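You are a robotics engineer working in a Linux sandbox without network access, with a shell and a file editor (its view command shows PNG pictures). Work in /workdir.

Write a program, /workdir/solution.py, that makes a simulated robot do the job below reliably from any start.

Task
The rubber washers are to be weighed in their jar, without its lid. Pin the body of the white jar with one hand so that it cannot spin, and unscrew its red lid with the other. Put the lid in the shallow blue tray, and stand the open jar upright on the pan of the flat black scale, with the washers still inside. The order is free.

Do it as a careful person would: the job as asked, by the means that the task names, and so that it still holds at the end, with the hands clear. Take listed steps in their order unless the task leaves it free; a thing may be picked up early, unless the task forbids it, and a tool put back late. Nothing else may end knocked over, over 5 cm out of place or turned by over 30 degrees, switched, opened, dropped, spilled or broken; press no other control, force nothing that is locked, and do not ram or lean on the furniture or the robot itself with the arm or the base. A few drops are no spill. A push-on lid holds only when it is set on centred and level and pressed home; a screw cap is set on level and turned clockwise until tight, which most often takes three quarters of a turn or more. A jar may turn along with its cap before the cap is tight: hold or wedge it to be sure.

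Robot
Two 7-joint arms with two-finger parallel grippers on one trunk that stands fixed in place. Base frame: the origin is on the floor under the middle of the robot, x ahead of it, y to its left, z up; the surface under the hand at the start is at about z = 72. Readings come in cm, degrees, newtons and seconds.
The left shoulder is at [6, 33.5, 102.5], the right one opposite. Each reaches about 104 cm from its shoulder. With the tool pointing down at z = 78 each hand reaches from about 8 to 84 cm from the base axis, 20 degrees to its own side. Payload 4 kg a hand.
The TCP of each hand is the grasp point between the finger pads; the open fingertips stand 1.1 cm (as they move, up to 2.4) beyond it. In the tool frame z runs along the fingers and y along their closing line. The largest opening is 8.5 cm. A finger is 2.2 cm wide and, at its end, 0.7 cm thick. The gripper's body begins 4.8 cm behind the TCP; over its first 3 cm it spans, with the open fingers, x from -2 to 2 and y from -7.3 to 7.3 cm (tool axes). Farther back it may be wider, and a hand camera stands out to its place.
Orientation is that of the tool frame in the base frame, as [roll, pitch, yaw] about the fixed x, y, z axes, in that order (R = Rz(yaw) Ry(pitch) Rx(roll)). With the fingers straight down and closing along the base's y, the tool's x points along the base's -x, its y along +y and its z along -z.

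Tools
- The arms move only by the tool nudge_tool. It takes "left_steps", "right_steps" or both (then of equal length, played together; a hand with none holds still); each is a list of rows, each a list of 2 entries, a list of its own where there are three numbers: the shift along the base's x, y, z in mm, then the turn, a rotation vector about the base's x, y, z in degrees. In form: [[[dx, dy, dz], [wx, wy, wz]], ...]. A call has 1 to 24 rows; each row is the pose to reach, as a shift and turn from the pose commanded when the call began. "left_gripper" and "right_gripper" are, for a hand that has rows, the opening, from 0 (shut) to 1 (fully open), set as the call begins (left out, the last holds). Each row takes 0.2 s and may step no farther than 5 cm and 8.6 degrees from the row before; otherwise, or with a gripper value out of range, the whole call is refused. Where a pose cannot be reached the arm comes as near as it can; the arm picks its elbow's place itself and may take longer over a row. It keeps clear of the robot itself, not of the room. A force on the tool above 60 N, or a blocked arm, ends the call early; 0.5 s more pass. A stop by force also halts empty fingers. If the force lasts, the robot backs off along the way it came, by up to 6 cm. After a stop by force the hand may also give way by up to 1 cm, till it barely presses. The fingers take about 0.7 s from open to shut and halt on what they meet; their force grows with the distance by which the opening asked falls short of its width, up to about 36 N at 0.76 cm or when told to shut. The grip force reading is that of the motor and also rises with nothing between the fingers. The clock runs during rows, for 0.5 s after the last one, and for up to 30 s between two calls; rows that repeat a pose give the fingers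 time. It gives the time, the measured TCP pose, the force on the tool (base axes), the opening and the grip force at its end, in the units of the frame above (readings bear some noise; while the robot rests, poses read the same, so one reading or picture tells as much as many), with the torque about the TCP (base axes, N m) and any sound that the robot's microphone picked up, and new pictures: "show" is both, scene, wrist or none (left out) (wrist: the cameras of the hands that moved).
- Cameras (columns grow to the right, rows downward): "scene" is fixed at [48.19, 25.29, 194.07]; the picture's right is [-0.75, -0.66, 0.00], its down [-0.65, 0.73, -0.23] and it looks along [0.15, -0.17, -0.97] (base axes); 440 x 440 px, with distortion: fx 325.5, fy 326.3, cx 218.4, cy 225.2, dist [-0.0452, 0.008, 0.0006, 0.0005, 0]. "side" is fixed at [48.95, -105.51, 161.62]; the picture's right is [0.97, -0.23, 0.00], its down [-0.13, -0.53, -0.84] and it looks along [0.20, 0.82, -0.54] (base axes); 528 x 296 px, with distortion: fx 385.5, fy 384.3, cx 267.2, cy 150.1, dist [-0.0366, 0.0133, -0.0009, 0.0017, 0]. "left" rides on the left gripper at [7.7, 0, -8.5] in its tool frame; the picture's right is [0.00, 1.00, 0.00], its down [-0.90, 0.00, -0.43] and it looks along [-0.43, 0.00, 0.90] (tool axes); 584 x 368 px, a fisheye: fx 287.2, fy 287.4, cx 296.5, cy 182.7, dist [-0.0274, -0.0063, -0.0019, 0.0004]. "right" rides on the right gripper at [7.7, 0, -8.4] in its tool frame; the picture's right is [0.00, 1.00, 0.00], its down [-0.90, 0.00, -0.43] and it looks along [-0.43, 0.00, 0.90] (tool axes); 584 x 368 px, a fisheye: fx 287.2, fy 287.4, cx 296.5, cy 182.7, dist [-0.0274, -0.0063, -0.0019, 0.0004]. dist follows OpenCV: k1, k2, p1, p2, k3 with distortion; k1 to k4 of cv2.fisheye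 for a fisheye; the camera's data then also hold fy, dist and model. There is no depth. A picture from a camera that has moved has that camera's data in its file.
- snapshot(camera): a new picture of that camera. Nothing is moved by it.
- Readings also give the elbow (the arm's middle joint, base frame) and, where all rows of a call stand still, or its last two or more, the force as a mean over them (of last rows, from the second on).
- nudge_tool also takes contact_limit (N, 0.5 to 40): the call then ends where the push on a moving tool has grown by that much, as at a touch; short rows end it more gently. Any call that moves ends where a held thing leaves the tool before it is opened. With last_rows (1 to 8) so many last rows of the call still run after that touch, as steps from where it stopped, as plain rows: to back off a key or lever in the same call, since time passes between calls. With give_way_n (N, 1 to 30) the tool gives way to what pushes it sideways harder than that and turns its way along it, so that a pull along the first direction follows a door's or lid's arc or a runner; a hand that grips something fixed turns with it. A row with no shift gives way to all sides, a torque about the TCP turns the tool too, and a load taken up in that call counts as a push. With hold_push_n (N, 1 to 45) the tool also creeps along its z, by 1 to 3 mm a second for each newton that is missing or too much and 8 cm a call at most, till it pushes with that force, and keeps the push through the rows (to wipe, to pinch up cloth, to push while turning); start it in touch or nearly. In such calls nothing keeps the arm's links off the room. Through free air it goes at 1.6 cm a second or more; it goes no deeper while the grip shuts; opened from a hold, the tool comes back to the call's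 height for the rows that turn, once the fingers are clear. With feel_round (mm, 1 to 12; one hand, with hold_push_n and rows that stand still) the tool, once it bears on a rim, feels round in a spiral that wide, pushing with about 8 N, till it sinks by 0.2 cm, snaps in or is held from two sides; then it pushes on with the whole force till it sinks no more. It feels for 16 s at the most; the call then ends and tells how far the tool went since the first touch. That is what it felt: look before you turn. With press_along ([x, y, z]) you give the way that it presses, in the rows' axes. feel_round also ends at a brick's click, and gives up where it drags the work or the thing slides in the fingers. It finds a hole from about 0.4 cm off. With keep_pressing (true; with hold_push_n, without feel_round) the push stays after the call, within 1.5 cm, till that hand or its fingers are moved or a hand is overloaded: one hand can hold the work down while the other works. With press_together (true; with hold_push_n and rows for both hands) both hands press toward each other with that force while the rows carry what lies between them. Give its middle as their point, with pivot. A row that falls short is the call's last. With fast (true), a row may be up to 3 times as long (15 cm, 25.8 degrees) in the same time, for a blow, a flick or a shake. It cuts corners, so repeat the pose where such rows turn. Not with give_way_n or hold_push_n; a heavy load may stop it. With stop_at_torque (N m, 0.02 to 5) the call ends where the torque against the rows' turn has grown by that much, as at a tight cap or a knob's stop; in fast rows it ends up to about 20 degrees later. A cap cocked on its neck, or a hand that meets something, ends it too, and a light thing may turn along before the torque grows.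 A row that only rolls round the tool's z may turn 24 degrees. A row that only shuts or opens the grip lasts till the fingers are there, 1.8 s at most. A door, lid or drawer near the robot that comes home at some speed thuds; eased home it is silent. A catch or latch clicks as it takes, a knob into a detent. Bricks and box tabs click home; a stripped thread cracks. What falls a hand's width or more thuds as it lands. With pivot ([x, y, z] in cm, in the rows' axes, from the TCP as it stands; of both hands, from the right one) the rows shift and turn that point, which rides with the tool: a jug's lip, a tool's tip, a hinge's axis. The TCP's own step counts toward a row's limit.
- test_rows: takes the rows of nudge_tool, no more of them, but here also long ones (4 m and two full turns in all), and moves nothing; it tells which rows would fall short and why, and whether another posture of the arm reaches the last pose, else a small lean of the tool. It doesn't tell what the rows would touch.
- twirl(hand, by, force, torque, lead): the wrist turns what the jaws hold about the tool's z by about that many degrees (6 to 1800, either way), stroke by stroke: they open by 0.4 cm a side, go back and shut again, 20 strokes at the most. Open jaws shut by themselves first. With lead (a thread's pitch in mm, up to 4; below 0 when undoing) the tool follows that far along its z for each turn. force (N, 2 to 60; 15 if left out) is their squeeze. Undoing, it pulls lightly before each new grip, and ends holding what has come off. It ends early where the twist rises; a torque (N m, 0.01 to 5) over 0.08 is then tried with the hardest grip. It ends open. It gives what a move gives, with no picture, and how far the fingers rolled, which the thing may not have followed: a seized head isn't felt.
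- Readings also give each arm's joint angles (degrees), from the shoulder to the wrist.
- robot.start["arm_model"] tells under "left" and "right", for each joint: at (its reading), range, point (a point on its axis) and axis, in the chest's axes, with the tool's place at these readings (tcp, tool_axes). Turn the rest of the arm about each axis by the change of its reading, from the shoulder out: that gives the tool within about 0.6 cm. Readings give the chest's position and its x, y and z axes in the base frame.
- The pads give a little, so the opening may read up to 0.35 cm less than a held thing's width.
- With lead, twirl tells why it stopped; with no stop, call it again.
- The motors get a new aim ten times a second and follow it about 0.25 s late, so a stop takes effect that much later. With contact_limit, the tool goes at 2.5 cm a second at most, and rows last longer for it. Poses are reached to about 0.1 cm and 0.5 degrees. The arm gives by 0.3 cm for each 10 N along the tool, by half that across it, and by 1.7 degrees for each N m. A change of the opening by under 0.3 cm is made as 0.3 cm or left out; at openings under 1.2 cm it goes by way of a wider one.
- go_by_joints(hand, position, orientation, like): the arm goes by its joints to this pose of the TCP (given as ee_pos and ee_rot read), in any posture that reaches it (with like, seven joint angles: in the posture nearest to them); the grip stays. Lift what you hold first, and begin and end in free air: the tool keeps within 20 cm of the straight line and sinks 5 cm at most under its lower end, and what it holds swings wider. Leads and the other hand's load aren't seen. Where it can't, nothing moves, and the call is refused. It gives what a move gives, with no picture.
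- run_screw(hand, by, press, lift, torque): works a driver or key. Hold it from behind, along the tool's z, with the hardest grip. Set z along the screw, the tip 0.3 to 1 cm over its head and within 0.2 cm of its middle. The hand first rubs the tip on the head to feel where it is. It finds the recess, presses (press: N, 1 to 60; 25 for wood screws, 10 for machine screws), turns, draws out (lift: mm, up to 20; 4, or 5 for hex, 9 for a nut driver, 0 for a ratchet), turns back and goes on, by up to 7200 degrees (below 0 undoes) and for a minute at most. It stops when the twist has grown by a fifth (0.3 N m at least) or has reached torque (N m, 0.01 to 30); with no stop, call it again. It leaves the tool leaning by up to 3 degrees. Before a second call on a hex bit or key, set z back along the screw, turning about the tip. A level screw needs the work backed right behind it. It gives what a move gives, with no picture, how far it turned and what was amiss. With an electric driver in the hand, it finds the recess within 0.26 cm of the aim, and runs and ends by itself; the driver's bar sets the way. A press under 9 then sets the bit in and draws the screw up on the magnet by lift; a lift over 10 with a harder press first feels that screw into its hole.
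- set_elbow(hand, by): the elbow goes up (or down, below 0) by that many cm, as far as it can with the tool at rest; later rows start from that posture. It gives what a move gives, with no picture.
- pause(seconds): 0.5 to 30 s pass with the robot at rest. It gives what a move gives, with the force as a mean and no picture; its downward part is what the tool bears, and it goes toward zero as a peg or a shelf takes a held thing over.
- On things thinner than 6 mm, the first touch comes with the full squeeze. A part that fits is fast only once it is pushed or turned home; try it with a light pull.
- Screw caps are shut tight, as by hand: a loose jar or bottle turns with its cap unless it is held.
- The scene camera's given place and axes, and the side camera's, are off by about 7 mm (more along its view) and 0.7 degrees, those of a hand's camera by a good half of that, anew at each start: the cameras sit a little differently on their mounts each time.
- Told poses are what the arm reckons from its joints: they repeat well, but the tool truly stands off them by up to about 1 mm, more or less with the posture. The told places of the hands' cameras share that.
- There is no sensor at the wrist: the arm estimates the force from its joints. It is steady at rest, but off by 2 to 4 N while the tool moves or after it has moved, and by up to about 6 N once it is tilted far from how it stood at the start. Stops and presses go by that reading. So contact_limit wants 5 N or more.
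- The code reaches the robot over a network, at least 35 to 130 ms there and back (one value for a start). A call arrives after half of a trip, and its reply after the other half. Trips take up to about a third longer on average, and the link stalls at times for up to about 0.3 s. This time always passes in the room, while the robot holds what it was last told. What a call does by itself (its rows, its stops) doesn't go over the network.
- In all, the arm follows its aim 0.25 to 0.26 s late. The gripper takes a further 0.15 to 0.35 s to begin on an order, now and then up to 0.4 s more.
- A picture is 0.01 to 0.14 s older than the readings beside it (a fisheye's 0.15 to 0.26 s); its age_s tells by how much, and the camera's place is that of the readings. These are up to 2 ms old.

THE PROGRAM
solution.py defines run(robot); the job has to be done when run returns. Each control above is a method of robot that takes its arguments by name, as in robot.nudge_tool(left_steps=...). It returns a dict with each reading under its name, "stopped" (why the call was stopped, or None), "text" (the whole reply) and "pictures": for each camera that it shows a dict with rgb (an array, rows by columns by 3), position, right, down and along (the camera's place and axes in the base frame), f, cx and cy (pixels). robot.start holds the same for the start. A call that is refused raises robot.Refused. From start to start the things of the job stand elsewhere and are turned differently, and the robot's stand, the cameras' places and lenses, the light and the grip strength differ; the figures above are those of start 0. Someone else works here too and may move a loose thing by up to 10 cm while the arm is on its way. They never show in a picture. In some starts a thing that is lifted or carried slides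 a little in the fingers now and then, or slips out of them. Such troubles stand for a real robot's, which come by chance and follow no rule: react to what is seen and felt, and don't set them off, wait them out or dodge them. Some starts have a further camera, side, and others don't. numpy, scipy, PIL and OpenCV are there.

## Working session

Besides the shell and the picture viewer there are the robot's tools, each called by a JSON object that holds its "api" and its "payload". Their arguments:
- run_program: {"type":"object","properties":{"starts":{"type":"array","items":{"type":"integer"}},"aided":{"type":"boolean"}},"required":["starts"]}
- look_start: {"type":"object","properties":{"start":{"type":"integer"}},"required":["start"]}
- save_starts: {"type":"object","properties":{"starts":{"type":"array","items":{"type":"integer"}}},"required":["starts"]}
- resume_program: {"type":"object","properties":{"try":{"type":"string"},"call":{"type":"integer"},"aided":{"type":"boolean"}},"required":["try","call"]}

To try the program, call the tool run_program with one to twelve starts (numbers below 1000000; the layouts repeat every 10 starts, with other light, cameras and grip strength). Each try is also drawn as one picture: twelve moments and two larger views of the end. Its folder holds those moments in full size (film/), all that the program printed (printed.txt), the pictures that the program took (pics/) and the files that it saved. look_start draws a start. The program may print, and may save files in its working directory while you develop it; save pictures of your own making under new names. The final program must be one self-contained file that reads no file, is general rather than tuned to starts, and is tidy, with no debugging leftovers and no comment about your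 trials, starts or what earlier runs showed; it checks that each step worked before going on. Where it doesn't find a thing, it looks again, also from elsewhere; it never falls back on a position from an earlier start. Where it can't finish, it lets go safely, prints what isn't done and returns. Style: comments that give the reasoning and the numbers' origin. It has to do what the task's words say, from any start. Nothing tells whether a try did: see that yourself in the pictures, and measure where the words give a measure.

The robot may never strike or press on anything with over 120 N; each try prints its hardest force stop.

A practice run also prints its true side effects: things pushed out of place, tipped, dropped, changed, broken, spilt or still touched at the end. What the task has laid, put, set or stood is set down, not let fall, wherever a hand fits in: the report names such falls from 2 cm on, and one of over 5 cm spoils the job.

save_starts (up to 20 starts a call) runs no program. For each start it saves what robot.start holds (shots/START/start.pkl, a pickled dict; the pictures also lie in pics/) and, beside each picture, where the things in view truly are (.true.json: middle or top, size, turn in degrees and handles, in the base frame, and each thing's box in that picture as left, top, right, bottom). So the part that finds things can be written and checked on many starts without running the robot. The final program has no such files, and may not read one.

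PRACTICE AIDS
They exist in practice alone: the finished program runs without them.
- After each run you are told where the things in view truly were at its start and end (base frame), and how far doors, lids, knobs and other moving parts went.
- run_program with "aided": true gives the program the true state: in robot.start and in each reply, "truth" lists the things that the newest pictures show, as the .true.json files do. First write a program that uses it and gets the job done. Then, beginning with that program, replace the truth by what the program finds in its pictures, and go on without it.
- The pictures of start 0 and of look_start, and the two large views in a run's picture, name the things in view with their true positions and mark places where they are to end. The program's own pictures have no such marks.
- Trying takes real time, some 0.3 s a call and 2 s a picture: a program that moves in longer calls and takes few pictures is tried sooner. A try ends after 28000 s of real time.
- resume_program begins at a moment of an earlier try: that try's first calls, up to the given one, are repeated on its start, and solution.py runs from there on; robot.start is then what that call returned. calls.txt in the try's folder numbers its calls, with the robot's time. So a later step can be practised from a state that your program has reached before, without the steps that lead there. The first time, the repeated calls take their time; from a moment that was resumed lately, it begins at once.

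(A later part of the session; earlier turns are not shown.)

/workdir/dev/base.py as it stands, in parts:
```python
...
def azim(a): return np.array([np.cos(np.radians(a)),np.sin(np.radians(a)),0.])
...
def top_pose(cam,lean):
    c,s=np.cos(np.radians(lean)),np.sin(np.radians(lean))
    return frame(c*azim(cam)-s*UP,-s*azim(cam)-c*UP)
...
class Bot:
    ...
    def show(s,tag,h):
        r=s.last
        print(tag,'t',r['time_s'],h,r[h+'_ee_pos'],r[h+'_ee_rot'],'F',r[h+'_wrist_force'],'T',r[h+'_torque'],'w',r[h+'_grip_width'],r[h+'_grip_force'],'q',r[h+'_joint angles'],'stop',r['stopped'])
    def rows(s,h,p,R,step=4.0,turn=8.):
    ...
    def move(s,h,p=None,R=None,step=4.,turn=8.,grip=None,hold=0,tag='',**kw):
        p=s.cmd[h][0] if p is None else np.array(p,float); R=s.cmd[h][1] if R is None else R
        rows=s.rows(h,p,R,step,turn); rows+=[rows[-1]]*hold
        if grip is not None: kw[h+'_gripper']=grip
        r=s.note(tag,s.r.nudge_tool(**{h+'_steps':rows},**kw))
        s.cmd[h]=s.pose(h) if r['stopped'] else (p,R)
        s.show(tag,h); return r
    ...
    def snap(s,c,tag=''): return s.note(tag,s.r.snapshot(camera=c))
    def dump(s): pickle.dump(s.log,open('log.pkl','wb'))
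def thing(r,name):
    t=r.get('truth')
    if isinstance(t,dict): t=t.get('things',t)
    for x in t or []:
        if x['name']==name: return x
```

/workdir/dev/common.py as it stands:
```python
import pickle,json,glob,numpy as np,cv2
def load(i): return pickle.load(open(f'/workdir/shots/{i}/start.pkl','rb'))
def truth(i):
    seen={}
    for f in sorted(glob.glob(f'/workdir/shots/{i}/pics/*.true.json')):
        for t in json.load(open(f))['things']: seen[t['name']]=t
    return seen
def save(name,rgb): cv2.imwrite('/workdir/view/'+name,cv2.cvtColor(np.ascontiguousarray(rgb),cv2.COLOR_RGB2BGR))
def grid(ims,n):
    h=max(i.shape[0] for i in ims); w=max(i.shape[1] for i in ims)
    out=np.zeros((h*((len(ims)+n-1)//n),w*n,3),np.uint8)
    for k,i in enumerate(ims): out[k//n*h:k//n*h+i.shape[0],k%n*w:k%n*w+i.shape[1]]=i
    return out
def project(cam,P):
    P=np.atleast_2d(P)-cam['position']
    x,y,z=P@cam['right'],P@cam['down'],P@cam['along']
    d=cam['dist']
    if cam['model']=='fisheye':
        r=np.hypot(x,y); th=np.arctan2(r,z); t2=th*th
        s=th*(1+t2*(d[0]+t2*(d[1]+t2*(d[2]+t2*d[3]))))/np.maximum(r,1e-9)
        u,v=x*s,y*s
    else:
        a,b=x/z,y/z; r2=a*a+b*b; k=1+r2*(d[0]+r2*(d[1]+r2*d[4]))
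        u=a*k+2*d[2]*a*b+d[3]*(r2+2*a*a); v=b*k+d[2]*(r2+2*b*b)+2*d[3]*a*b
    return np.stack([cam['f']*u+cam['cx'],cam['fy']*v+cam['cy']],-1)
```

```bash
cd /workdir; ls runs/002_start4 runs/002_start4/pics runs/002_start4/film; head -70 runs/002_start4/printed.txt | cut -c1-330; head -14 runs/002_start4/calls.txt | cut -c1-200
```

```text
runs/002_start4:
calls.txt
film
film.png
log.pkl
pics
printed.txt
solution.py

runs/002_start4/film:
00_0s.png
01_7s.png
02_9s.png
03_9s.png
04_9s.png
05_12s.png
06_14s.png
07_19s.png
08_31s.png
09_31s.png
10_32s.png
11_35s.png

runs/002_start4/pics:
000_left.json
000_left.png
000_right.json
000_right.png
000_scene.json
000_scene.png
000_side.json
000_side.png
003_right.json
003_right.png
004_right.json
004_right.png
004_scene.json
004_scene.png
005_right.json
005_right.png
005_scene.json
005_scene.png
006_right.json
006_right.png
006_scene.json
006_scene.png
007_right.json
007_right.png
007_scene.json
007_scene.png
010_right.json
010_right.png
010_scene.json
010_scene.png
013_left.json
013_left.png
013_scene.json
013_scene.png
014_side.json
014_side.png
<class 'list'> [{'name': 'washer jar', 'centre': [64.0, 0.0, 76.0], 'size': [8.0, 8.0, 8.0], 'yaw': -70.0, 'tilt': 0, 'foot_top_z': [72.0, 80.0]}, {'name': 'washer jar lid', 'centre': [64.0, 0.0, 79.5], 'size': [8.1, 8.0, 1.6], 'yaw': -70.0, 'tilt': 0, 'foot_top_z': [78.7, 80.3]}, {'name': 'stock tray', 'centre': 
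jump t 7.1 right [54.09, -9.87, 92.32] [179.8, -68.3, 45.2] F [1.8, -1.7, -1.2] T [-0.16, 0.12, 0.45] w 8.53 0.1 q [-31.0, 54.9, -53.0, 137.1, 15.7, -46.5, 42.0] stop None
time_s: 7.1
left_ee_pos: [49.47, 22.51, 106.54]
left_ee_rot: [180.0, 0.0, -180.0]
left_wrist_force: [0.1, 0.0, 0.6]
left_torque: [0.18, -0.02, -0.04]
left_grip_width: 8.53
left_grip_force: 0.1
left_joint angles: [-1.1, 20.4, -21.3, 79.3, 7.4, 81.6, 159.9]
left_elbow: [20.49, 33.8, 142.0]
right_ee_pos: [54.09, -9.87, 92.32]
right_ee_rot: [179.8, -68.3, 45.2]
right_wrist_force: [1.8, -1.7, -1.2]
right_torque: [-0.16, 0.12, 0.45]
right_grip_width: 8.53
right_grip_force: 0.1
right_joint angles: [-31.0, 54.9, -53.0, 137.1, 15.7, -46.5, 42.0]
right_elbow: [34.8, -51.29, 127.11]
chest position: [-0.01, -0.01, 102.47]
chest axes: [[1.0, 0.0, 0.0], [0.0, 1.0, 0.0], [0.0, 0.0, 1.0]]
dict_keys(['stopped', 'text', 'taken', 'truth', 'pictures']) taken
pre t 8.5 right [55.51, -8.47, 79.25] [-179.4, -68.1, 44.5] F [0.8, -1.8, -1.2] T [-0.14, -0.07, 0.48] w 8.53 0.0 q [-23.6, 76.5, -41.0, 130.3, 25.4, -57.9, 49.1] stop None
pre2 t 9.5 right [59.79, -4.31, 77.23] [179.8, -67.6, 45.2] F [0.7, -0.9, -0.3] T [-0.23, -0.07, 0.37] w 8.53 0.0 q [-17.0, 78.0, -41.9, 120.4, 21.8, -53.6, 47.1] stop None
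in t 12.5 right [63.72, -0.33, 76.29] [179.9, -67.6, 45.2] F [0.3, -2.7, -2.2] T [0.02, -0.32, 0.47] w 8.53 0.1 q [-12.0, 79.4, -43.5, 110.9, 18.9, -48.4, 46.2] stop None
shut t 14.3 right [63.72, -0.35, 76.31] [179.8, -67.6, 45.2] F [0.3, -2.7, -2.1] T [0.01, -0.32, 0.48] w 8.0 47.7 q [-12.1, 79.4, -43.5, 110.9, 18.9, -48.4, 46.2] stop None
time_s: 14.3
left_ee_pos: [49.47, 22.51, 106.54]
left_ee_rot: [180.0, 0.0, -180.0]
left_wrist_force: [0.2, 0.0, 0.7]
left_mean force: [0.23, 0.04, 0.68]
left_torque: [0.11, 0.0, 0.0]
left_grip_width: 8.53
left_grip_force: 0.1
left_joint angles: [-1.1, 20.4, -21.3, 79.3, 7.4, 81.6, 159.9]
left_elbow: [20.51, 33.8, 142.01]
right_ee_pos: [63.72, -0.35, 76.31]
right_ee_rot: [179.8, -67.6, 45.2]
right_wrist_force: [0.3, -2.7, -2.1]
right_mean force: [0.31, -2.7, -2.15]
right_torque: [0.01, -0.32, 0.48]
right_grip_width: 8.0
right_grip_force: 47.7
right_joint angles: [-12.1, 79.4, -43.5, 110.9, 18.9, -48.4, 46.2]
right_elbow: [46.19, -42.29, 110.68]
right joints allow a turn about the tool's z of: [310.0, -280.0]
chest position: [-0.01, -0.01, 102.47]
chest axes: [[1.0, 0.0, 0.0], [0.0, 1.0, 0.0], [0.0, 0.0, 1.0]]
{'name': 'washer jar', 'centre': [64.0, 0.0, 76.0], 'size': [8.0, 8.0, 8.0], 'yaw': -70.0, 'tilt': 0, 'foot_top_z': [72.0, 80.0]}
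lift t 15.7 right [63.76, -0.36, 77.75] [179.9, -67.6, 45.2] F [0.4, -2.3, -2.6] T [0.05, -0.1, 0.32] w 8.0 47.9 q [-12.1, 77.3, -43.9, 111.8, 17.7, -47.8, 45.8] stop None
carry t 17.7 right [50.74, -0.33, 77.7] [-179.5, -67.6, 59.6] F [-0.1, -2.1, -1.8] T [-0.06, 0.04, 0.2] w 8.0 47.4 q [-18.1, 78.8, -42.5, 126.1, 31.8, -47.7, 49.5] stop None
down t 19.5 right [50.81, -0.31, 76.76] [-179.6, -67.8, 59.8] F [0.4, -2.6, 7.7] T [0.02, 0.17, 0.37] w 8.0 48.4 q [-18.1, 80.4, -41.8, 125.2, 33.1, -47.9, 49.7] stop None
{'name': 'washer jar', 'centre': [51.0, 0.1, 76.5], 'size': [8.0, 8.0, 8.0], 'yaw': -55.0, 'tilt': 0, 'foot_top_z': [72.4, 80.5]}
ljump t 31.3 left [53.49, 4.37, 94.21] [179.7, 25.0, 59.9] F [-1.6, -2.0, 0.6] T [0.64, 0.01, -0.16] w 8.53 0.2 q [28.7, 41.7, 21.3, 72.1, -38.4, 79.8, -60.5] stop None
lpre t 32.4 left [51.99, 1.69, 85.26] [-179.6, 25.0, 60.2] F [-0.1, -2.1, 0.9] T [0.63, 0.04, -0.17] w 8.53 0.0 q [31.7, 47.6, 20.3, 78.8, -42.4, 69.0, -56.4] stop None
0 -75 every row is in reach
0 -60 every row is in reach
0 -45 every row is in reach
0 -30 every row is in reach
0 0 every row is in reach
0 30 every row is in reach
0 45 every row is in reach
0 60 every row is in reach
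0 75 every row is in reach
10 -75 every row is in reach
10 -60 every row is in reach
10 -45 every row is in reach
10 -30 every row is in reach
10 0 every row is in reach
10 30 every row is in reach
1 7.1 s go_by_joints
2 7.2 s snapshot
3 8.5 s nudge_tool
4 9.5 s nudge_tool
5 12.5 s nudge_tool
6 14.3 s nudge_tool
7 15.7 s nudge_tool
8 17.7 s nudge_tool
9 19.5 s nudge_tool
10 31.3 s go_by_joints
11 32.4 s nudge_tool
12 32.5 s snapshot
13 32.5 s test_rows
14 32.6 s test_rows
```

View /workdir/runs/002_start4/film.png

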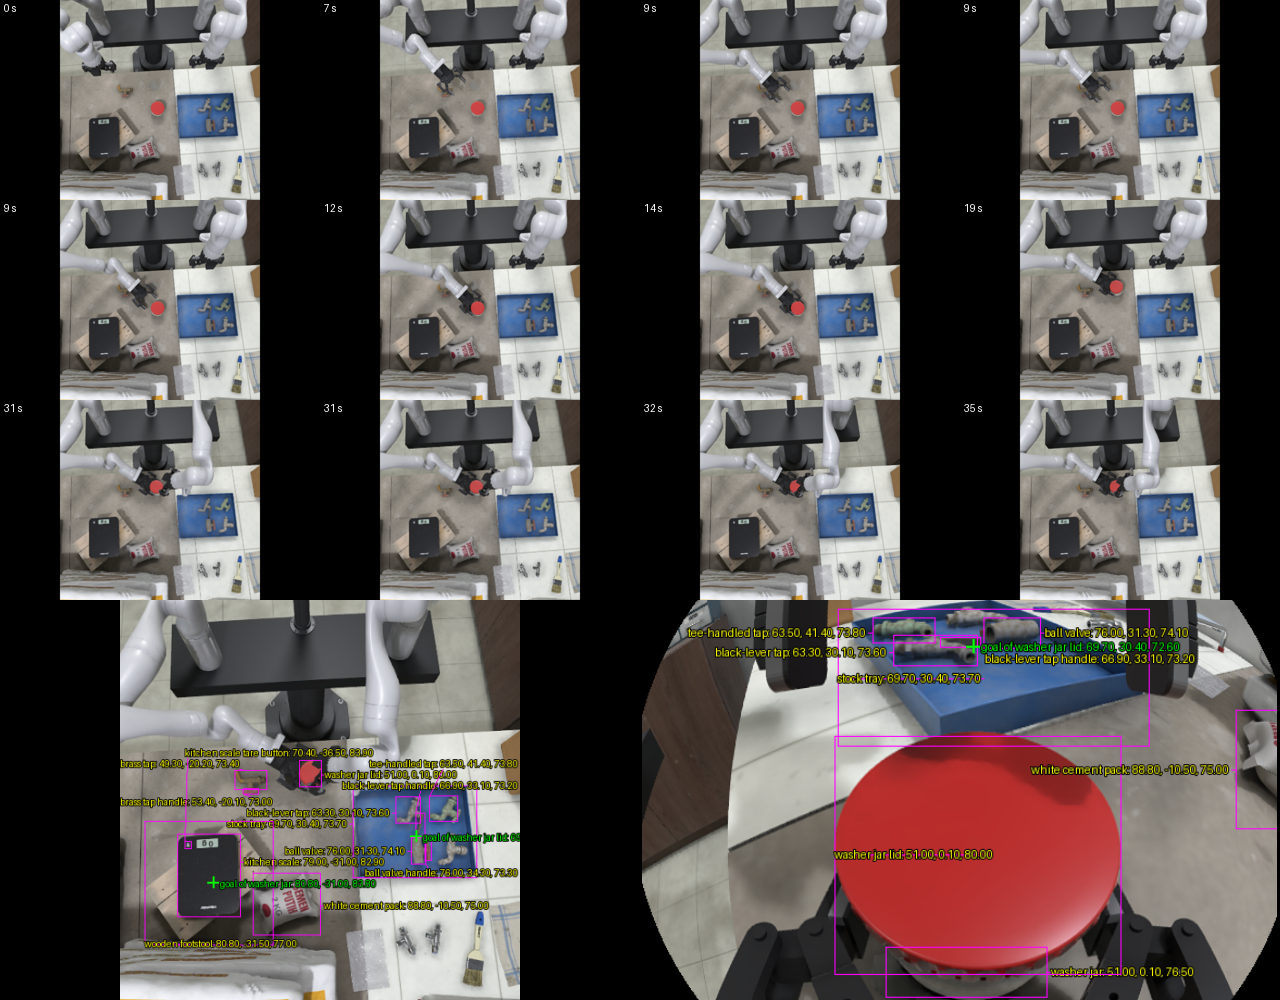

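```bash
cd /workdir/dev; cat >> common.py <<'E'
def rd(p): return cv2.cvtColor(cv2.imread(p),cv2.COLOR_BGR2RGB)
def sheet(run,names,n=3,out='s.png',z=1):
    ims=[]
    for k in names:
        im=rd(f'/workdir/runs/{run}/pics/{k}.png')
        if z!=1: im=cv2.resize(im,None,fx=z,fy=z,interpolation=cv2.INTER_AREA if z<1 else cv2.INTER_CUBIC)
        cv2.putText(im,k,(3,14),0,.5,(255,255,0),1); ims.append(im)
    save(out,grid(ims,n))
E
python3 -c "
from common import *
sheet('002_start4',['003_right','004_right','005_right','006_right','013_left','014_side'])"
```

```text
(no output)
```

View /workdir/view/s.png

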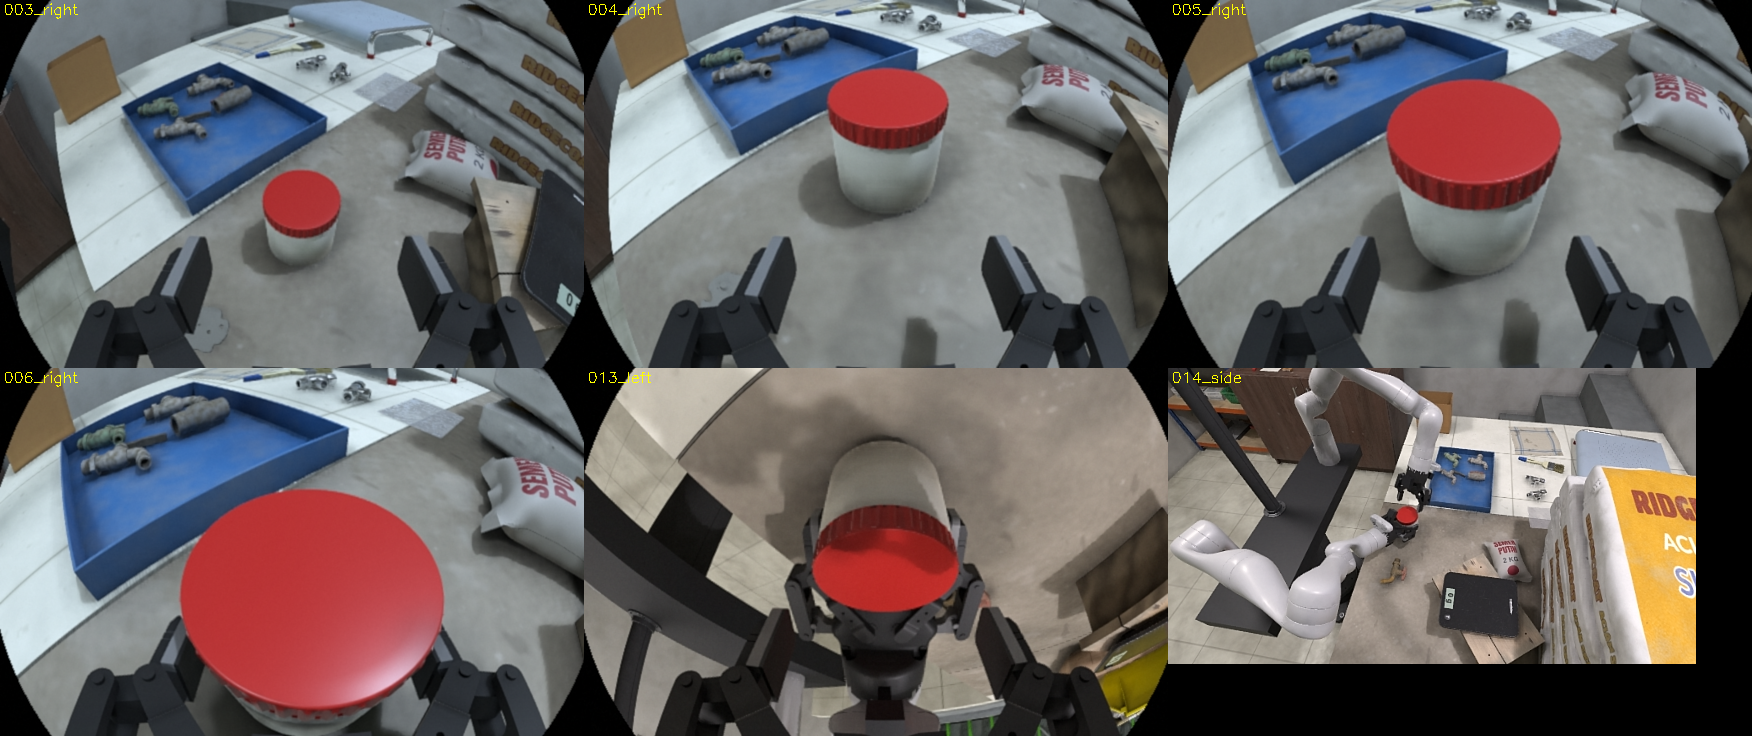

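```bash
cd /workdir/dev; cat > e2.py <<'E'
def run(robot):
    b=Bot(robot)
    try:
        psi=60; a=azim(psi)
        L=np.array([51.0,0.1,80.2+.45])
        b.move('left',L+[0,0,2],top_pose(psi,25),tag='l1')
        b.move('left',L,top_pose(psi,25),step=.5,tag='l2',contact_limit=8,show='both')
        b.snap('right'); b.snap('side')
        for d in(20,40,55,70,0,-20,-40,-55,-70,0):
            r=b.move('left',L,top_pose(psi+d,25),turn=5,tag=f'd{d}',contact_limit=8)
            print('   right F',r['right_wrist_force'])
            if abs(d)==55: b.snap('right'); b.snap('left')
        for k in range(12):
            b.move('left',L,top_pose(psi-40,25),grip=1,tag='back')
            b.move('left',grip=0,tag='shut')
            r=b.move('left',L,top_pose(psi+40,25),tag='turn',turn=8,show='wrist' if k==0 else 'none')
            print('   right F',r['right_wrist_force'],r['right_torque'],r['text'].split('chest axes')[1][60:200])
            r=b.move('left',L+[0,0,.4],tag='pull',hold=2)
            r=b.snap('right'); print('   ',thing(r,'washer jar lid'),thing(r,'washer jar'))
            if thing(r,'washer jar lid')['centre'][2]>81.5: break
            b.move('left',L,tag='relax')
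            b.move('left',grip=1,tag='open')
            L[2]=thing(r,'washer jar lid')['centre'][2]+.7
    finally: b.dump()
E
cat base.py e2.py > ../solution.py
```

```text
(no output)
```

{"api": "resume_program", "payload": {"try": "002_start4", "call": 11, "aided": true}}

```text
start 4: the program ran to its end; ended at 184 s after 102 calls; force stops 0; side effects: washer jar is still touched; washer jar/cap is still touched; picture: runs/003_start4/film.png
truly, at the start (base frame, cm): washer jar middle [64.0, 0.0, 76.0], turned -70.0 degrees; washer jar lid middle [64.0, 0.0, 79.5], turned -70.0 degrees; stock tray middle [69.7, 30.4, 73.7], turned -92.0 degrees; kitchen scale pan top [80.8, -31.0, 83.8], turned -90.0 degrees; brass tap middle [49.3, -20.2, 73.4], turned -91.0 degrees; brass tap handle middle [53.4, -20.1, 73.0], turned to 0.0 degrees (shut 0.0, open 90.0); kitchen scale tare button middle [70.4, -36.5, 83.9], slid to -0.0 (shut 0.0, open 0.2); black-lever tap middle [63.3, 30.1, 73.6], turned -28.0 degrees; kitchen scale middle [79.0, -31.0, 82.9], turned -90.0 degrees; black-lever tap handle middle [66.9, 33.1, 73.2], turned to 0.0 degrees (shut 0.0, open 90.0); tee-handled tap middle [63.5, 41.4, 73.8], turned -37.0 degrees; wooden footstool middle [80.8, -31.5, 77.0], turned -55.0 degrees; ball valve middle [76.0, 31.3, 74.1], turned -1.0 degrees; tee-handled tap handle middle [65.8, 44.8, 73.5], turned to 0.0 degrees (shut 0.0, open 90.0); ball valve handle middle [76.0, 34.3, 73.3], turned to 0.0 degrees (shut 0.0, open 90.0)
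truly, at the end (base frame, cm): washer jar middle [51.5, -0.4, 76.5], turned -51.0 degrees; washer jar lid middle [51.6, -0.2, 80.2], turned 56.0 degrees; stock tray middle [69.7, 30.4, 73.7], turned -92.0 degrees; kitchen scale pan top [80.8, -31.0, 83.8], turned -90.0 degrees; brass tap middle [49.3, -20.2, 73.4], turned -91.0 degrees; brass tap handle middle [53.4, -20.1, 73.0], turned to 0.0 degrees (shut 0.0, open 90.0); black-lever tap middle [63.3, 30.1, 73.6], turned -28.0 degrees; black-lever tap handle middle [66.9, 33.1, 73.2], turned to 0.0 degrees (shut 0.0, open 90.0); white cement pack middle [88.8, -10.5, 75.0]; ball valve middle [76.0, 31.3, 74.1], turned -1.0 degrees; kitchen scale tare button middle [70.4, -36.5, 83.9], slid to -0.0 (shut 0.0, open 0.2); kitchen scale middle [79.0, -31.0, 82.9], turned -90.0 degrees; wooden footstool middle [80.8, -31.5, 77.0], turned -55.0 degrees; ball valve handle middle [76.0, 34.3, 73.3], turned to 0.0 degrees (shut 0.0, open 90.0); tee-handled tap middle [63.5, 41.4, 73.8], turned -37.0 degrees
truly, parts that move: brass tap handle turns from 0 (shut) to 90 (open) degrees: 0 at the start, 0 to 0 on the way, 0 at the end; kitchen scale tare button slides from 0 (shut) to 2 (open) mm: -0 at the start, -0 to -0 on the way, -0 at the end; black-lever tap handle turns from 0 (shut) to 90 (open) degrees: 0 at the start, 0 to 0 on the way, 0 at the end; tee-handled tap handle turns from 0 (shut) to 90 (open) degrees: 0 at the start, 0 to 0 on the way, 0 at the end; ball valve handle turns from 0 (shut) to 90 (open) degrees: 0 at the start, 0 to 0 on the way, 0 at the end
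51.2, -0.13, 81.22] [-177.1, 24.9, 20.4] F [3.4, -5.2, 2.8] T [-0.05, -0.11, -0.08] w 8.05 47.6 q [29.4, 61.2, 5.3, 54.4, -20.4, 85.1, -40.3] stop None
turn t 169.1 left [51.26, -0.1, 81.37] [-175.3, 25.6, 101.0] F [7.7, -5.9, 5.8] T [0.32, 0.96, -0.16] w 8.05 47.3 q [31.8, 43.6, 13.6, 96.6, -53.2, 43.1, -81.7] stop None
   right F [-7.1, 3.4, -1.2] [-0.24, -1.22, 0.42] 
pull t 170.2 left [51.23, -0.08, 81.42] [-175.3, 25.5, 101.0] F [8.2, -5.9, 0.9] T [0.3, 0.95, -0.16] w 8.05 47.0 q [31.9, 43.5, 13.6, 96.8, -53.1, 42.9, -81.9] stop None
    {'name': 'washer jar lid', 'centre': [51.1, 0.2, 80.2], 'size': [8.1, 8.0, 1.6], 'yaw': 55.0, 'tilt': 3, 'foot_top_z': [79.1, 81.2]} {'name': 'washer jar', 'centre': [51.1, 0.0, 76.5], 'size': [8.0, 8.0, 8.0], 'yaw': -50.0, 'tilt': 3, 'foot_top_z': [72.3, 80.8]}
relax t 171.0 left [51.28, -0.12, 81.37] [-175.2, 25.6, 101.0] F [6.4, -5.4, 5.9] T [0.37, 0.99, -0.17] w 8.05 47.1 q [31.8, 43.7, 13.5, 96.6, -53.1, 43.1, -81.8] stop None
open t 173.2 left [51.48, -0.17, 81.39] [-174.6, 25.5, 101.1] F [-0.3, -1.1, -1.7] T [0.31, -0.2, 0.12] w 8.53 0.1 q [31.7, 44.1, 13.8, 95.5, -52.6, 44.2, -82.5] stop None
back t 175.9 left [51.11, -0.03, 81.04] [-177.1, 25.2, 20.4] F [2.3, -3.4, -0.4] T [0.29, -0.05, -0.02] w 8.53 0.1 q [29.2, 61.4, 5.1, 54.4, -20.3, 85.1, -40.2] stop None
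shut t 177.6 left [51.15, -0.15, 81.16] [-177.2, 25.2, 20.4] F [3.5, -5.2, 3.0] T [0.16, -0.29, 0.0] w 8.05 47.2 q [29.2, 61.2, 5.1, 54.3, -20.4, 85.1, -40.3] stop None
turn t 180.3 left [51.25, -0.15, 81.32] [-175.4, 25.3, 100.9] F [6.1, -5.2, 4.7] T [0.19, 0.9, -0.1] w 8.05 47.1 q [31.8, 43.6, 13.2, 96.5, -52.4, 42.6, -82.4] stop None
   right F [-6.4, 2.2, -0.9] [-0.24, -1.11, 0.4] 
pull t 181.5 left [51.21, -0.12, 81.37] [-175.5, 25.2, 100.9] F [6.4, -5.4, 0.1] T [0.26, 0.67, -0.07] w 8.05 47.6 q [31.9, 43.5, 13.2, 96.7, -52.3, 42.6, -82.6] stop None
    {'name': 'washer jar lid', 'centre': [51.0, 0.2, 80.2], 'size': [8.1, 8.0, 1.6], 'yaw': 56.0, 'tilt': 2, 'foot_top_z': [79.2, 81.2]} {'name': 'washer jar', 'centre': [51.1, 0.0, 76.6], 'size': [8.0, 8.0, 8.0], 'yaw': -50.0, 'tilt': 2, 'foot_top_z': [72.3, 80.8]}
relax t 182.3 left [51.25, -0.17, 81.31] [-175.4, 25.2, 100.9] F [5.5, -4.7, 5.6] T [0.35, 0.78, 0.04] w 8.05 47.2 q [31.8, 43.6, 13.2, 96.5, -52.4, 42.6, -82.6] stop None
open t 184.3 left [51.47, -0.24, 81.33] [-174.8, 25.2, 101.0] F [0.2, 0.3, -1.2] T [0.16, -0.16, -0.03] w 8.53 0.1 q [31.7, 44.1, 13.3, 95.4, -51.9, 43.8, -83.2] stop None
```

```bash
cd /workdir; sed -e 's/ q \[[^]]*\]//' -e "s/'size': \[[^]]*\], //g" -e "s/'name': //g" runs/003_start4/printed.txt | head -62 | cut -c1-230; ls runs/003_start4/pics | grep png | tr '\n' ' '
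```

```text
l1 t 33.2 left [51.1, 0.1, 82.64] [179.9, 24.7, 60.0] F [-0.2, -1.3, 0.8] T [0.4, -0.14, -0.22] w 8.53 0.0 stop None
l2 t 34.7 left [51.02, 0.07, 80.59] [179.9, 24.7, 60.0] F [-0.3, 0.2, -0.8] T [0.23, -0.08, 0.02] w 8.53 0.1 stop None
d20 t 36.4 left [50.99, 0.14, 80.62] [180.0, 24.8, 79.9] F [-0.5, -0.7, 0.3] T [0.47, 0.05, 0.03] w 8.53 0.0 stop None
   right F [0.2, -2.1, 7.0]
d40 t 37.7 left [51.03, 0.14, 80.64] [179.9, 25.0, 100.2] F [0.3, -0.1, 1.0] T [0.46, -0.16, -0.07] w 8.53 0.2 stop None
   right F [-0.4, -2.6, 7.5]
d55 t 38.9 left [51.01, 0.26, 80.63] [-179.9, 25.0, 115.0] F [1.3, 1.7, 2.1] T [0.54, 0.19, -0.24] w 8.53 0.0 stop None
   right F [-0.8, -4.3, 7.5]
d70 t 40.5 left [50.87, 0.43, 80.77] [-179.4, 24.9, 125.1] F [0.3, 0.8, 2.2] T [0.49, -0.06, 0.06] w 8.53 0.0 stop stopped in row 4 (left hand): the force on the tool changed by as much as was asked (hand on the other arm); the co
   right F [-1.0, -2.8, -0.2]
d0 t 43.7 left [51.1, 0.06, 80.59] [-180.0, 25.2, 60.0] F [1.6, -0.8, -0.3] T [0.32, -0.08, 0.14] w 8.53 0.3 stop None
   right F [-2.3, -1.7, 1.8]
d-20 t 45.0 left [51.05, 0.03, 80.58] [179.7, 25.3, 39.8] F [2.9, -1.8, 0.9] T [0.32, -0.1, -0.07] w 8.53 0.3 stop None
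   right F [-2.9, -1.6, 1.8]
d-40 t 46.4 left [50.97, 0.04, 80.6] [179.8, 25.2, 19.8] F [0.8, -1.3, 0.2] T [0.31, 0.03, -0.07] w 8.53 0.3 stop None
   right F [-1.1, -1.2, 1.9]
d-55 t 47.5 left [51.16, 0.09, 80.65] [179.7, 25.1, 4.9] F [3.4, -2.2, 2.5] T [0.47, -0.19, 0.01] w 8.53 0.2 stop None
   right F [-2.5, -1.8, 1.5]
d-70 t 48.9 left [51.02, 0.1, 80.62] [179.8, 25.3, -9.7] F [1.6, 0.3, 1.8] T [0.08, -0.13, 0.07] w 8.53 0.4 stop None
   right F [-1.2, -2.5, 1.3]
d0 t 50.5 left [50.54, -0.12, 80.55] [179.7, 25.5, 4.9] F [-0.3, -0.8, 2.4] T [0.29, -0.18, -0.26] w 8.55 0.1 stop stopped in row 5 (left hand): the force on the tool changed by as much as was asked (hand on the other arm); the co
   right F [0.0, -2.4, -0.3]
back t 51.4 left [50.41, -0.34, 80.68] [180.0, 25.4, 18.6] F [-8.9, -3.9, 3.4] T [0.27, 0.03, -0.57] w 8.53 0.0 stop None
shut t 53.3 left [50.54, -0.49, 80.94] [179.4, 25.4, 18.8] F [-5.7, -6.1, 5.0] T [0.05, 0.07, -0.33] w 7.8 47.4 stop None
turn t 56.1 left [51.16, -0.71, 81.11] [-178.1, 25.4, 100.2] F [8.5, -15.0, 5.0] T [0.31, 1.21, -0.38] w 7.8 47.1 stop None
   right F [-7.8, 12.0, -2.8] [-0.63, -1.56, 0.57] 
pull t 57.3 left [51.15, -0.67, 81.21] [-178.2, 25.4, 100.3] F [9.7, -15.8, 0.0] T [0.28, 1.16, -0.56] w 7.8 47.5 stop None
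    {'washer jar lid', 'centre': [50.8, 1.0, 80.2], 'yaw': 27.0, 'tilt': 4, 'foot_top_z': [79.0, 81.4]} {'washer jar', 'centre': [50.8, 0.8, 76.6], 'yaw': -52.0, 'tilt': 4, 'foot_top_z': [72.2, 81.0]}
relax t 58.1 left [51.15, -0.72, 81.12] [-178.1, 25.4, 100.3] F [9.5, -15.2, 4.3] T [0.35, 1.34, -0.47] w 7.8 47.1 stop None
open t 60.7 left [51.73, -1.25, 81.13] [-176.8, 25.3, 100.3] F [1.3, -0.9, -0.6] T [0.4, -0.01, -0.12] w 8.53 0.7 stop None
back t 63.5 left [51.13, 0.06, 80.97] [-176.9, 25.0, 20.7] F [0.7, -2.6, -0.3] T [0.37, -0.12, 0.12] w 8.53 0.2 stop None
shut t 65.1 left [51.11, -0.1, 81.14] [-177.2, 25.1, 20.6] F [2.8, -3.9, 1.7] T [0.09, -0.16, 0.12] w 8.0 47.1 stop None
turn t 67.9 left [51.23, -0.21, 81.26] [-174.9, 25.5, 101.0] F [7.6, -8.7, 4.0] T [0.4, 1.1, -0.27] w 8.0 46.8 stop None
   right F [-8.4, 4.4, -2.0] [-0.05, -1.46, 0.38] 
pull t 69.0 left [51.2, -0.22, 81.35] [-175.0, 25.4, 101.0] F [8.1, -8.6, -1.1] T [0.42, 1.08, -0.32] w 8.0 46.7 stop None
    {'washer jar lid', 'centre': [51.0, 0.3, 80.2], 'yaw': 52.0, 'tilt': 3, 'foot_top_z': [79.2, 81.3]} {'washer jar', 'centre': [51.0, 0.1, 76.6], 'yaw': -50.0, 'tilt': 3, 'foot_top_z': [72.3, 80.9]}
relax t 69.8 left [51.24, -0.26, 81.26] [-174.9, 25.5, 101.0] F [7.0, -8.3, 3.1] T [0.39, 1.07, -0.36] w 8.0 47.1 stop None
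open t 71.4 left [51.38, -0.23, 81.2] [-174.6, 25.5, 101.0] F [3.5, -1.7, -1.2] T [0.19, -0.05, -0.15] w 8.53 0.2 stop None
back t 74.4 left [51.17, -0.04, 81.03] [-176.9, 25.3, 20.6] F [2.6, -2.7, 0.5] T [0.07, -0.11, 0.01] w 8.53 0.2 stop None
shut t 76.2 left [51.19, -0.16, 81.17] [-177.0, 25.2, 20.7] F [1.9, -5.0, 2.7] T [0.35, -0.21, -0.04] w 8.05 47.0 stop None
turn t 79.0 left [51.23, -0.12, 81.32] [-175.3, 25.1, 100.9] F [6.4, -4.4, 3.4] T [0.11, 0.97, 0.11] w 8.05 47.7 stop None
   right F [-7.8, 3.2, -0.6] [-0.29, -1.29, 0.39] 
pull t 80.1 left [51.19, -0.08, 81.37] [-175.4, 25.1, 100.9] F [7.1, -5.2, -0.8] T [0.12, 0.89, 0.04] w 8.05 47.1 stop None
    {'washer jar lid', 'centre': [51.0, 0.2, 80.2], 'yaw': 55.0, 'tilt': 3, 'foot_top_z': [79.1, 81.3]} {'washer jar', 'centre': [51.1, 0.0, 76.6], 'yaw': -51.0, 'tilt': 3, 'foot_top_z': [72.3, 80.8]}
relax t 80.9 left [51.19, -0.12, 81.3] [-175.4, 25.1, 100.9] F [6.6, -5.4, 4.4] T [0.2, 1.06, 0.03] w 8.05 47.3 stop None
open t 83.0 left [51.45, -0.17, 81.3] [-174.5, 25.0, 101.1] F [1.7, -0.7, -1.3] T [0.23, 0.12, 0.15] w 8.53 0.3 stop None
back t 85.8 left [51.11, -0.01, 81.06] [-177.2, 25.2, 20.4] F [4.2, -2.6, 1.2] T [0.17, -0.06, 0.18] w 8.53 0.3 stop None
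shut t 87.8 left [51.16, -0.18, 81.18] [-177.2, 25.1, 20.5] F [3.7, -3.8, 2.4] T [0.06, -0.07, 0.12] w 8.05 47.0 stop None
turn t 90.5 left [51.27, -0.16, 81.31] [-175.3, 25.3, 100.7] F [6.6, -5.8, 5.3] T [0.18, 1.0, -0.04] w 8.05 46.9 stop None
   right F [-6.7, 2.8, -1.0] [-0.19, -1.19, 0.43] 
pull t 91.7 left [51.22, -0.14, 81.39] [-175.4, 25.3, 100.8] F [8.1, -5.9, -0.7] T [0.25, 0.8, -0.08] w 8.05 47.6 stop None
    {'washer jar lid', 'centre': [51.1, 0.2, 80.2], 'yaw': 54.0, 'tilt': 3, 'foot_top_z': [79.2, 81.3]} {'washer jar', 'centre': [51.1, 0.0, 76.6], 'yaw': -51.0, 'tilt': 3, 'foot_top_z': [72.3, 80.8]}
relax t 92.5 left [51.3, -0.19, 81.32] [-175.4, 25.3, 100.8] F [7.0, -5.4, 4.7] T [0.37, 0.97, 0.01] w 8.05 47.6 stop None
open t 94.5 left [51.49, -0.25, 81.33] [-174.7, 25.2, 100.8] F [0.2, -0.1, -1.8] T [0.17, -0.08, 0.07] w 8.53 0.4 stop None
back t 97.3 left [51.17, -0.05, 81.09] [-176.8, 25.3, 20.6] F [3.6, -2.5, 0.6] T [0.29, 0.18, -0.12] w 8.53 0.3 stop None
shut t 99.1 left [51.16, -0.19, 81.18] [-177.1, 25.1, 20.5] F [4.7, -3.8, 2.3] T [0.09, 0.18, -0.12] w 8.05 47.4 stop None
turn t 101.9 left [51.24, -0.12, 81.33] [-175.3, 25.4, 101.0] F [7.5, -5.3, 3.8] T [0.32, 1.06, -0.11] w 8.05 47.1 stop None
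   right F [-7.4, 3.0, -0.9] [-0.3, -1.27, 0.35] 
pull t 103.0 left [51.24, -0.13, 81.38] [-175.4, 25.3, 101.1] F [7.9, -4.8, 0.0] T [0.26, 1.05, -0.11] w 8.05 48.1 stop None
    {'washer jar lid', 'centre': [51.1, 0.2, 80.2], 'yaw': 55.0, 'tilt': 3, 'foot_top_z': [79.1, 81.2]} {'washer jar', 'centre': [51.1, 0.0, 76.5], 'yaw': -51.0, 'tilt': 3, 'foot_top_z': [72.3, 80.8]}
relax t 103.8 left [51.27, -0.17, 81.32] [-175.3, 25.4, 101.1] F [7.0, -4.7, 4.7] T [0.26, 1.0, -0.07] w 8.05 47.5 stop None
open t 105.8 left [51.46, -0.25, 81.35] [-174.6, 25.3, 101.1] F [0.8, -0.6, -1.0] T [0.28, -0.19, 0.11] w 8.53 0.1 stop None
016_left.png 016_scene.png 018_left.png 018_scene.png 019_right.png 020_side.png 024_right.png 025_left.png 033_right.png 034_left.png 040_left.png 043_right.png 052_right.png 061_right.png 070_right.png 079_right.png 088_right.png 096_right.png 105_right.png 113_right.png 121_right.png 129_right.png 138_right.png 
```

```bash
cd /workdir/dev; python3 -c "
from common import *
sheet('003_start4',['018_left','019_right','024_right','025_left','033_right','034_left','040_left','043_right','138_right'])
L=pickle.load(open('../runs/003_start4/log.pkl','rb'))
for t,r in L:
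    if r['stopped']: print(t,r['stopped'],'|',[k for k in r if not k.startswith(('left','right'))])
"
```

```text
d70 stopped in row 4 (left hand): the force on the tool changed by as much as was asked (hand on the other arm); the commanded pose now lies on the row's line, as far along as the tool got | ['stopped', 'text', 'time_s', 'chest position', 'chest axes', 'stopped in row 4 (left hand)', 'truth', 'pictures']
d0 stopped in row 5 (left hand): the force on the tool changed by as much as was asked (hand on the other arm); the commanded pose now lies on the row's line, as far along as the tool got | ['stopped', 'text', 'time_s', 'chest position', 'chest axes', 'stopped in row 5 (left hand)', 'truth', 'pictures']
```

View /workdir/view/s.png

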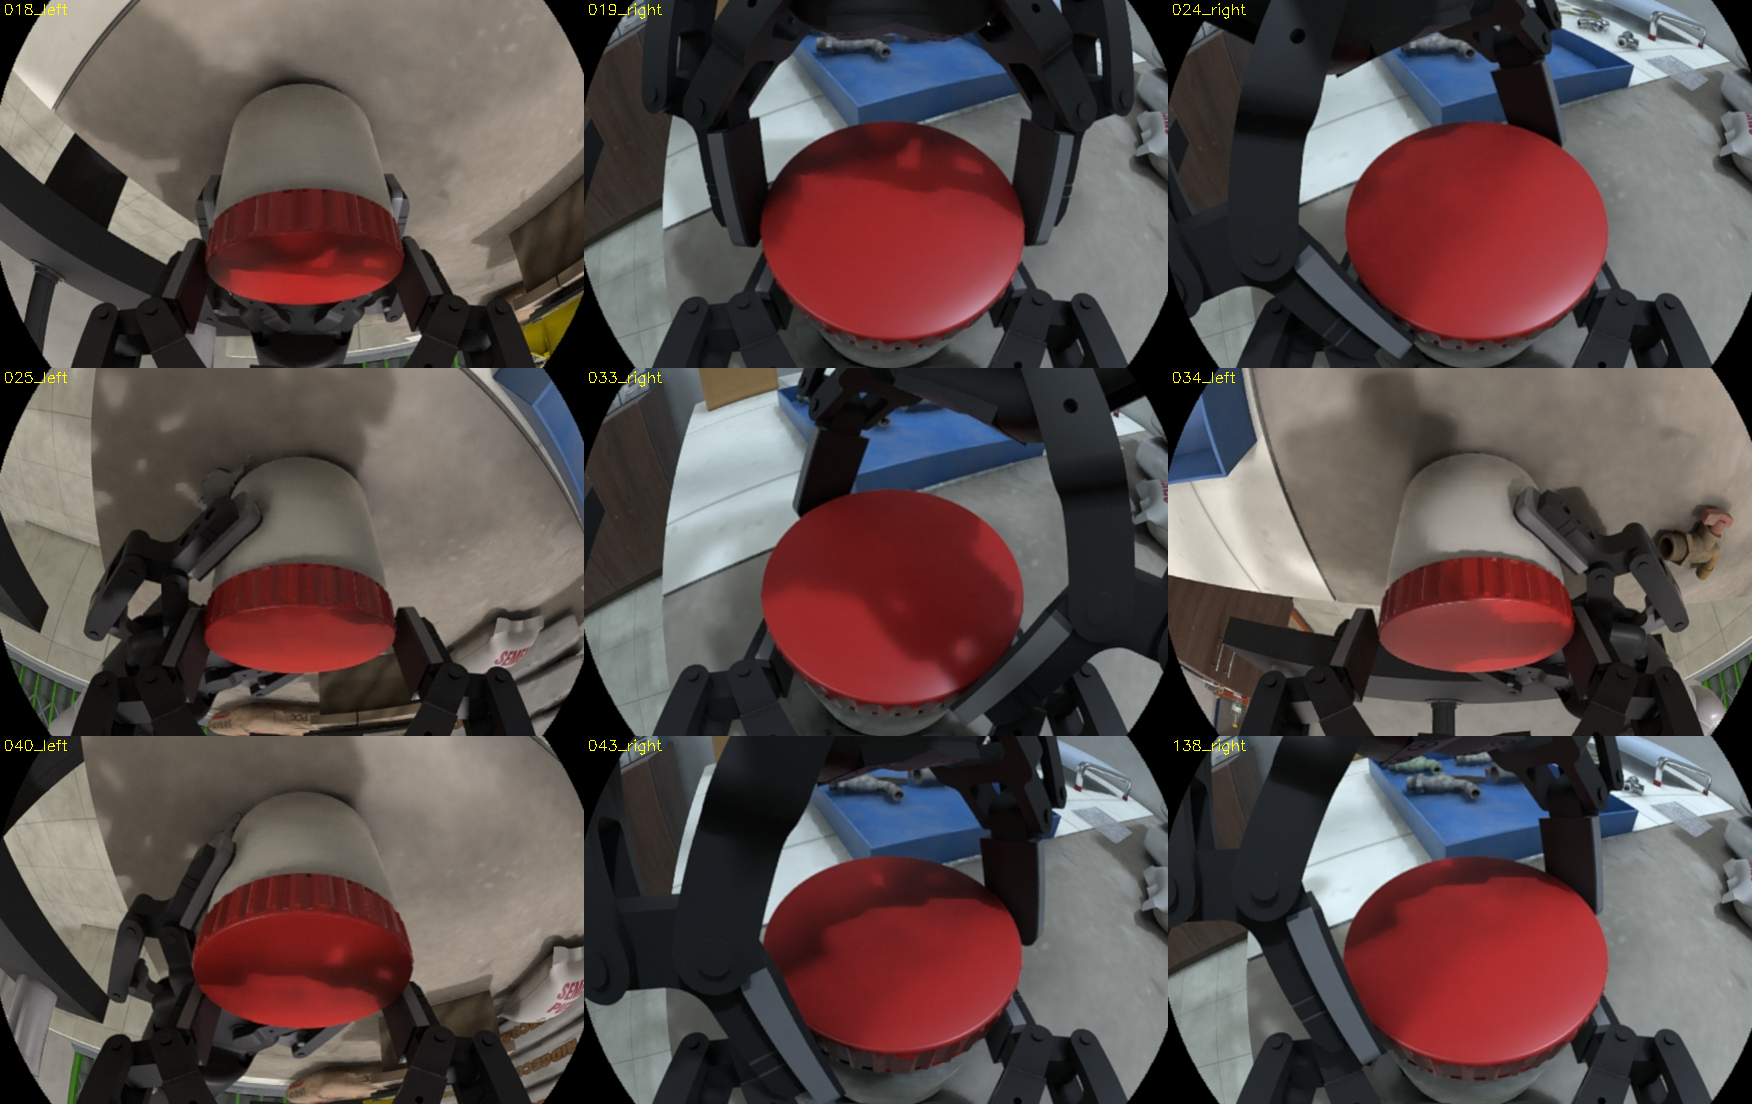

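```bash
cd /workdir/dev; sed -i "s/,'q',r\[h+'_joint angles'\],'stop',r\['stopped'\])/,(r['stopped'] or '')[:90])/" base.py; cat > e3.py <<'E'
def run(robot):
    b=Bot(robot)
    def tr():
        r=b.snap('right'); l=thing(r,'washer jar lid'); j=thing(r,'washer jar')
        print('     lid',l['centre'],l['yaw'],l['tilt'],'jar',j['centre'],j['yaw'],j['tilt'],'R',b.last['right_ee_pos'],b.last['right_wrist_force'],b.last['right_torque']); return l
    try:
        psi=60; a=azim(psi)
        L=np.array([51.0,0.1,80.2+.45])
        b.move('left',L+[0,0,2.5],top_pose(psi,25),tag='l1')
        for k in range(10):
            b.move('left',L+[0,0,2.5],top_pose(psi-35,25),tag='back')
            b.move('left',L,step=.8,tag='down')
            b.move('left',grip=0,tag='shut')
            b.move('left',L,top_pose(psi+35,25),tag='turn',turn=8)
            tr()
            b.move('left',L+[0,0,.5],tag='pull',hold=2)
            l=tr()
            if b.last['left_wrist_force'][2]>-2.5: 
                b.move('left',L+[0,0,1.0],tag='pull2',hold=2); l=tr()
                if b.last['left_wrist_force'][2]>-2.5: break
            b.move('left',L,tag='relax')
            b.move('left',grip=1,tag='open')
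            b.move('left',L+[0,0,2.5],tag='up')
            L[2]=l['centre'][2]+.6
        b.move('left',L+[0,0,4],tag='off',show='both'); tr()
    finally: b.dump()
E
cat base.py e3.py > ../solution.py
```

```text
(no output)
```

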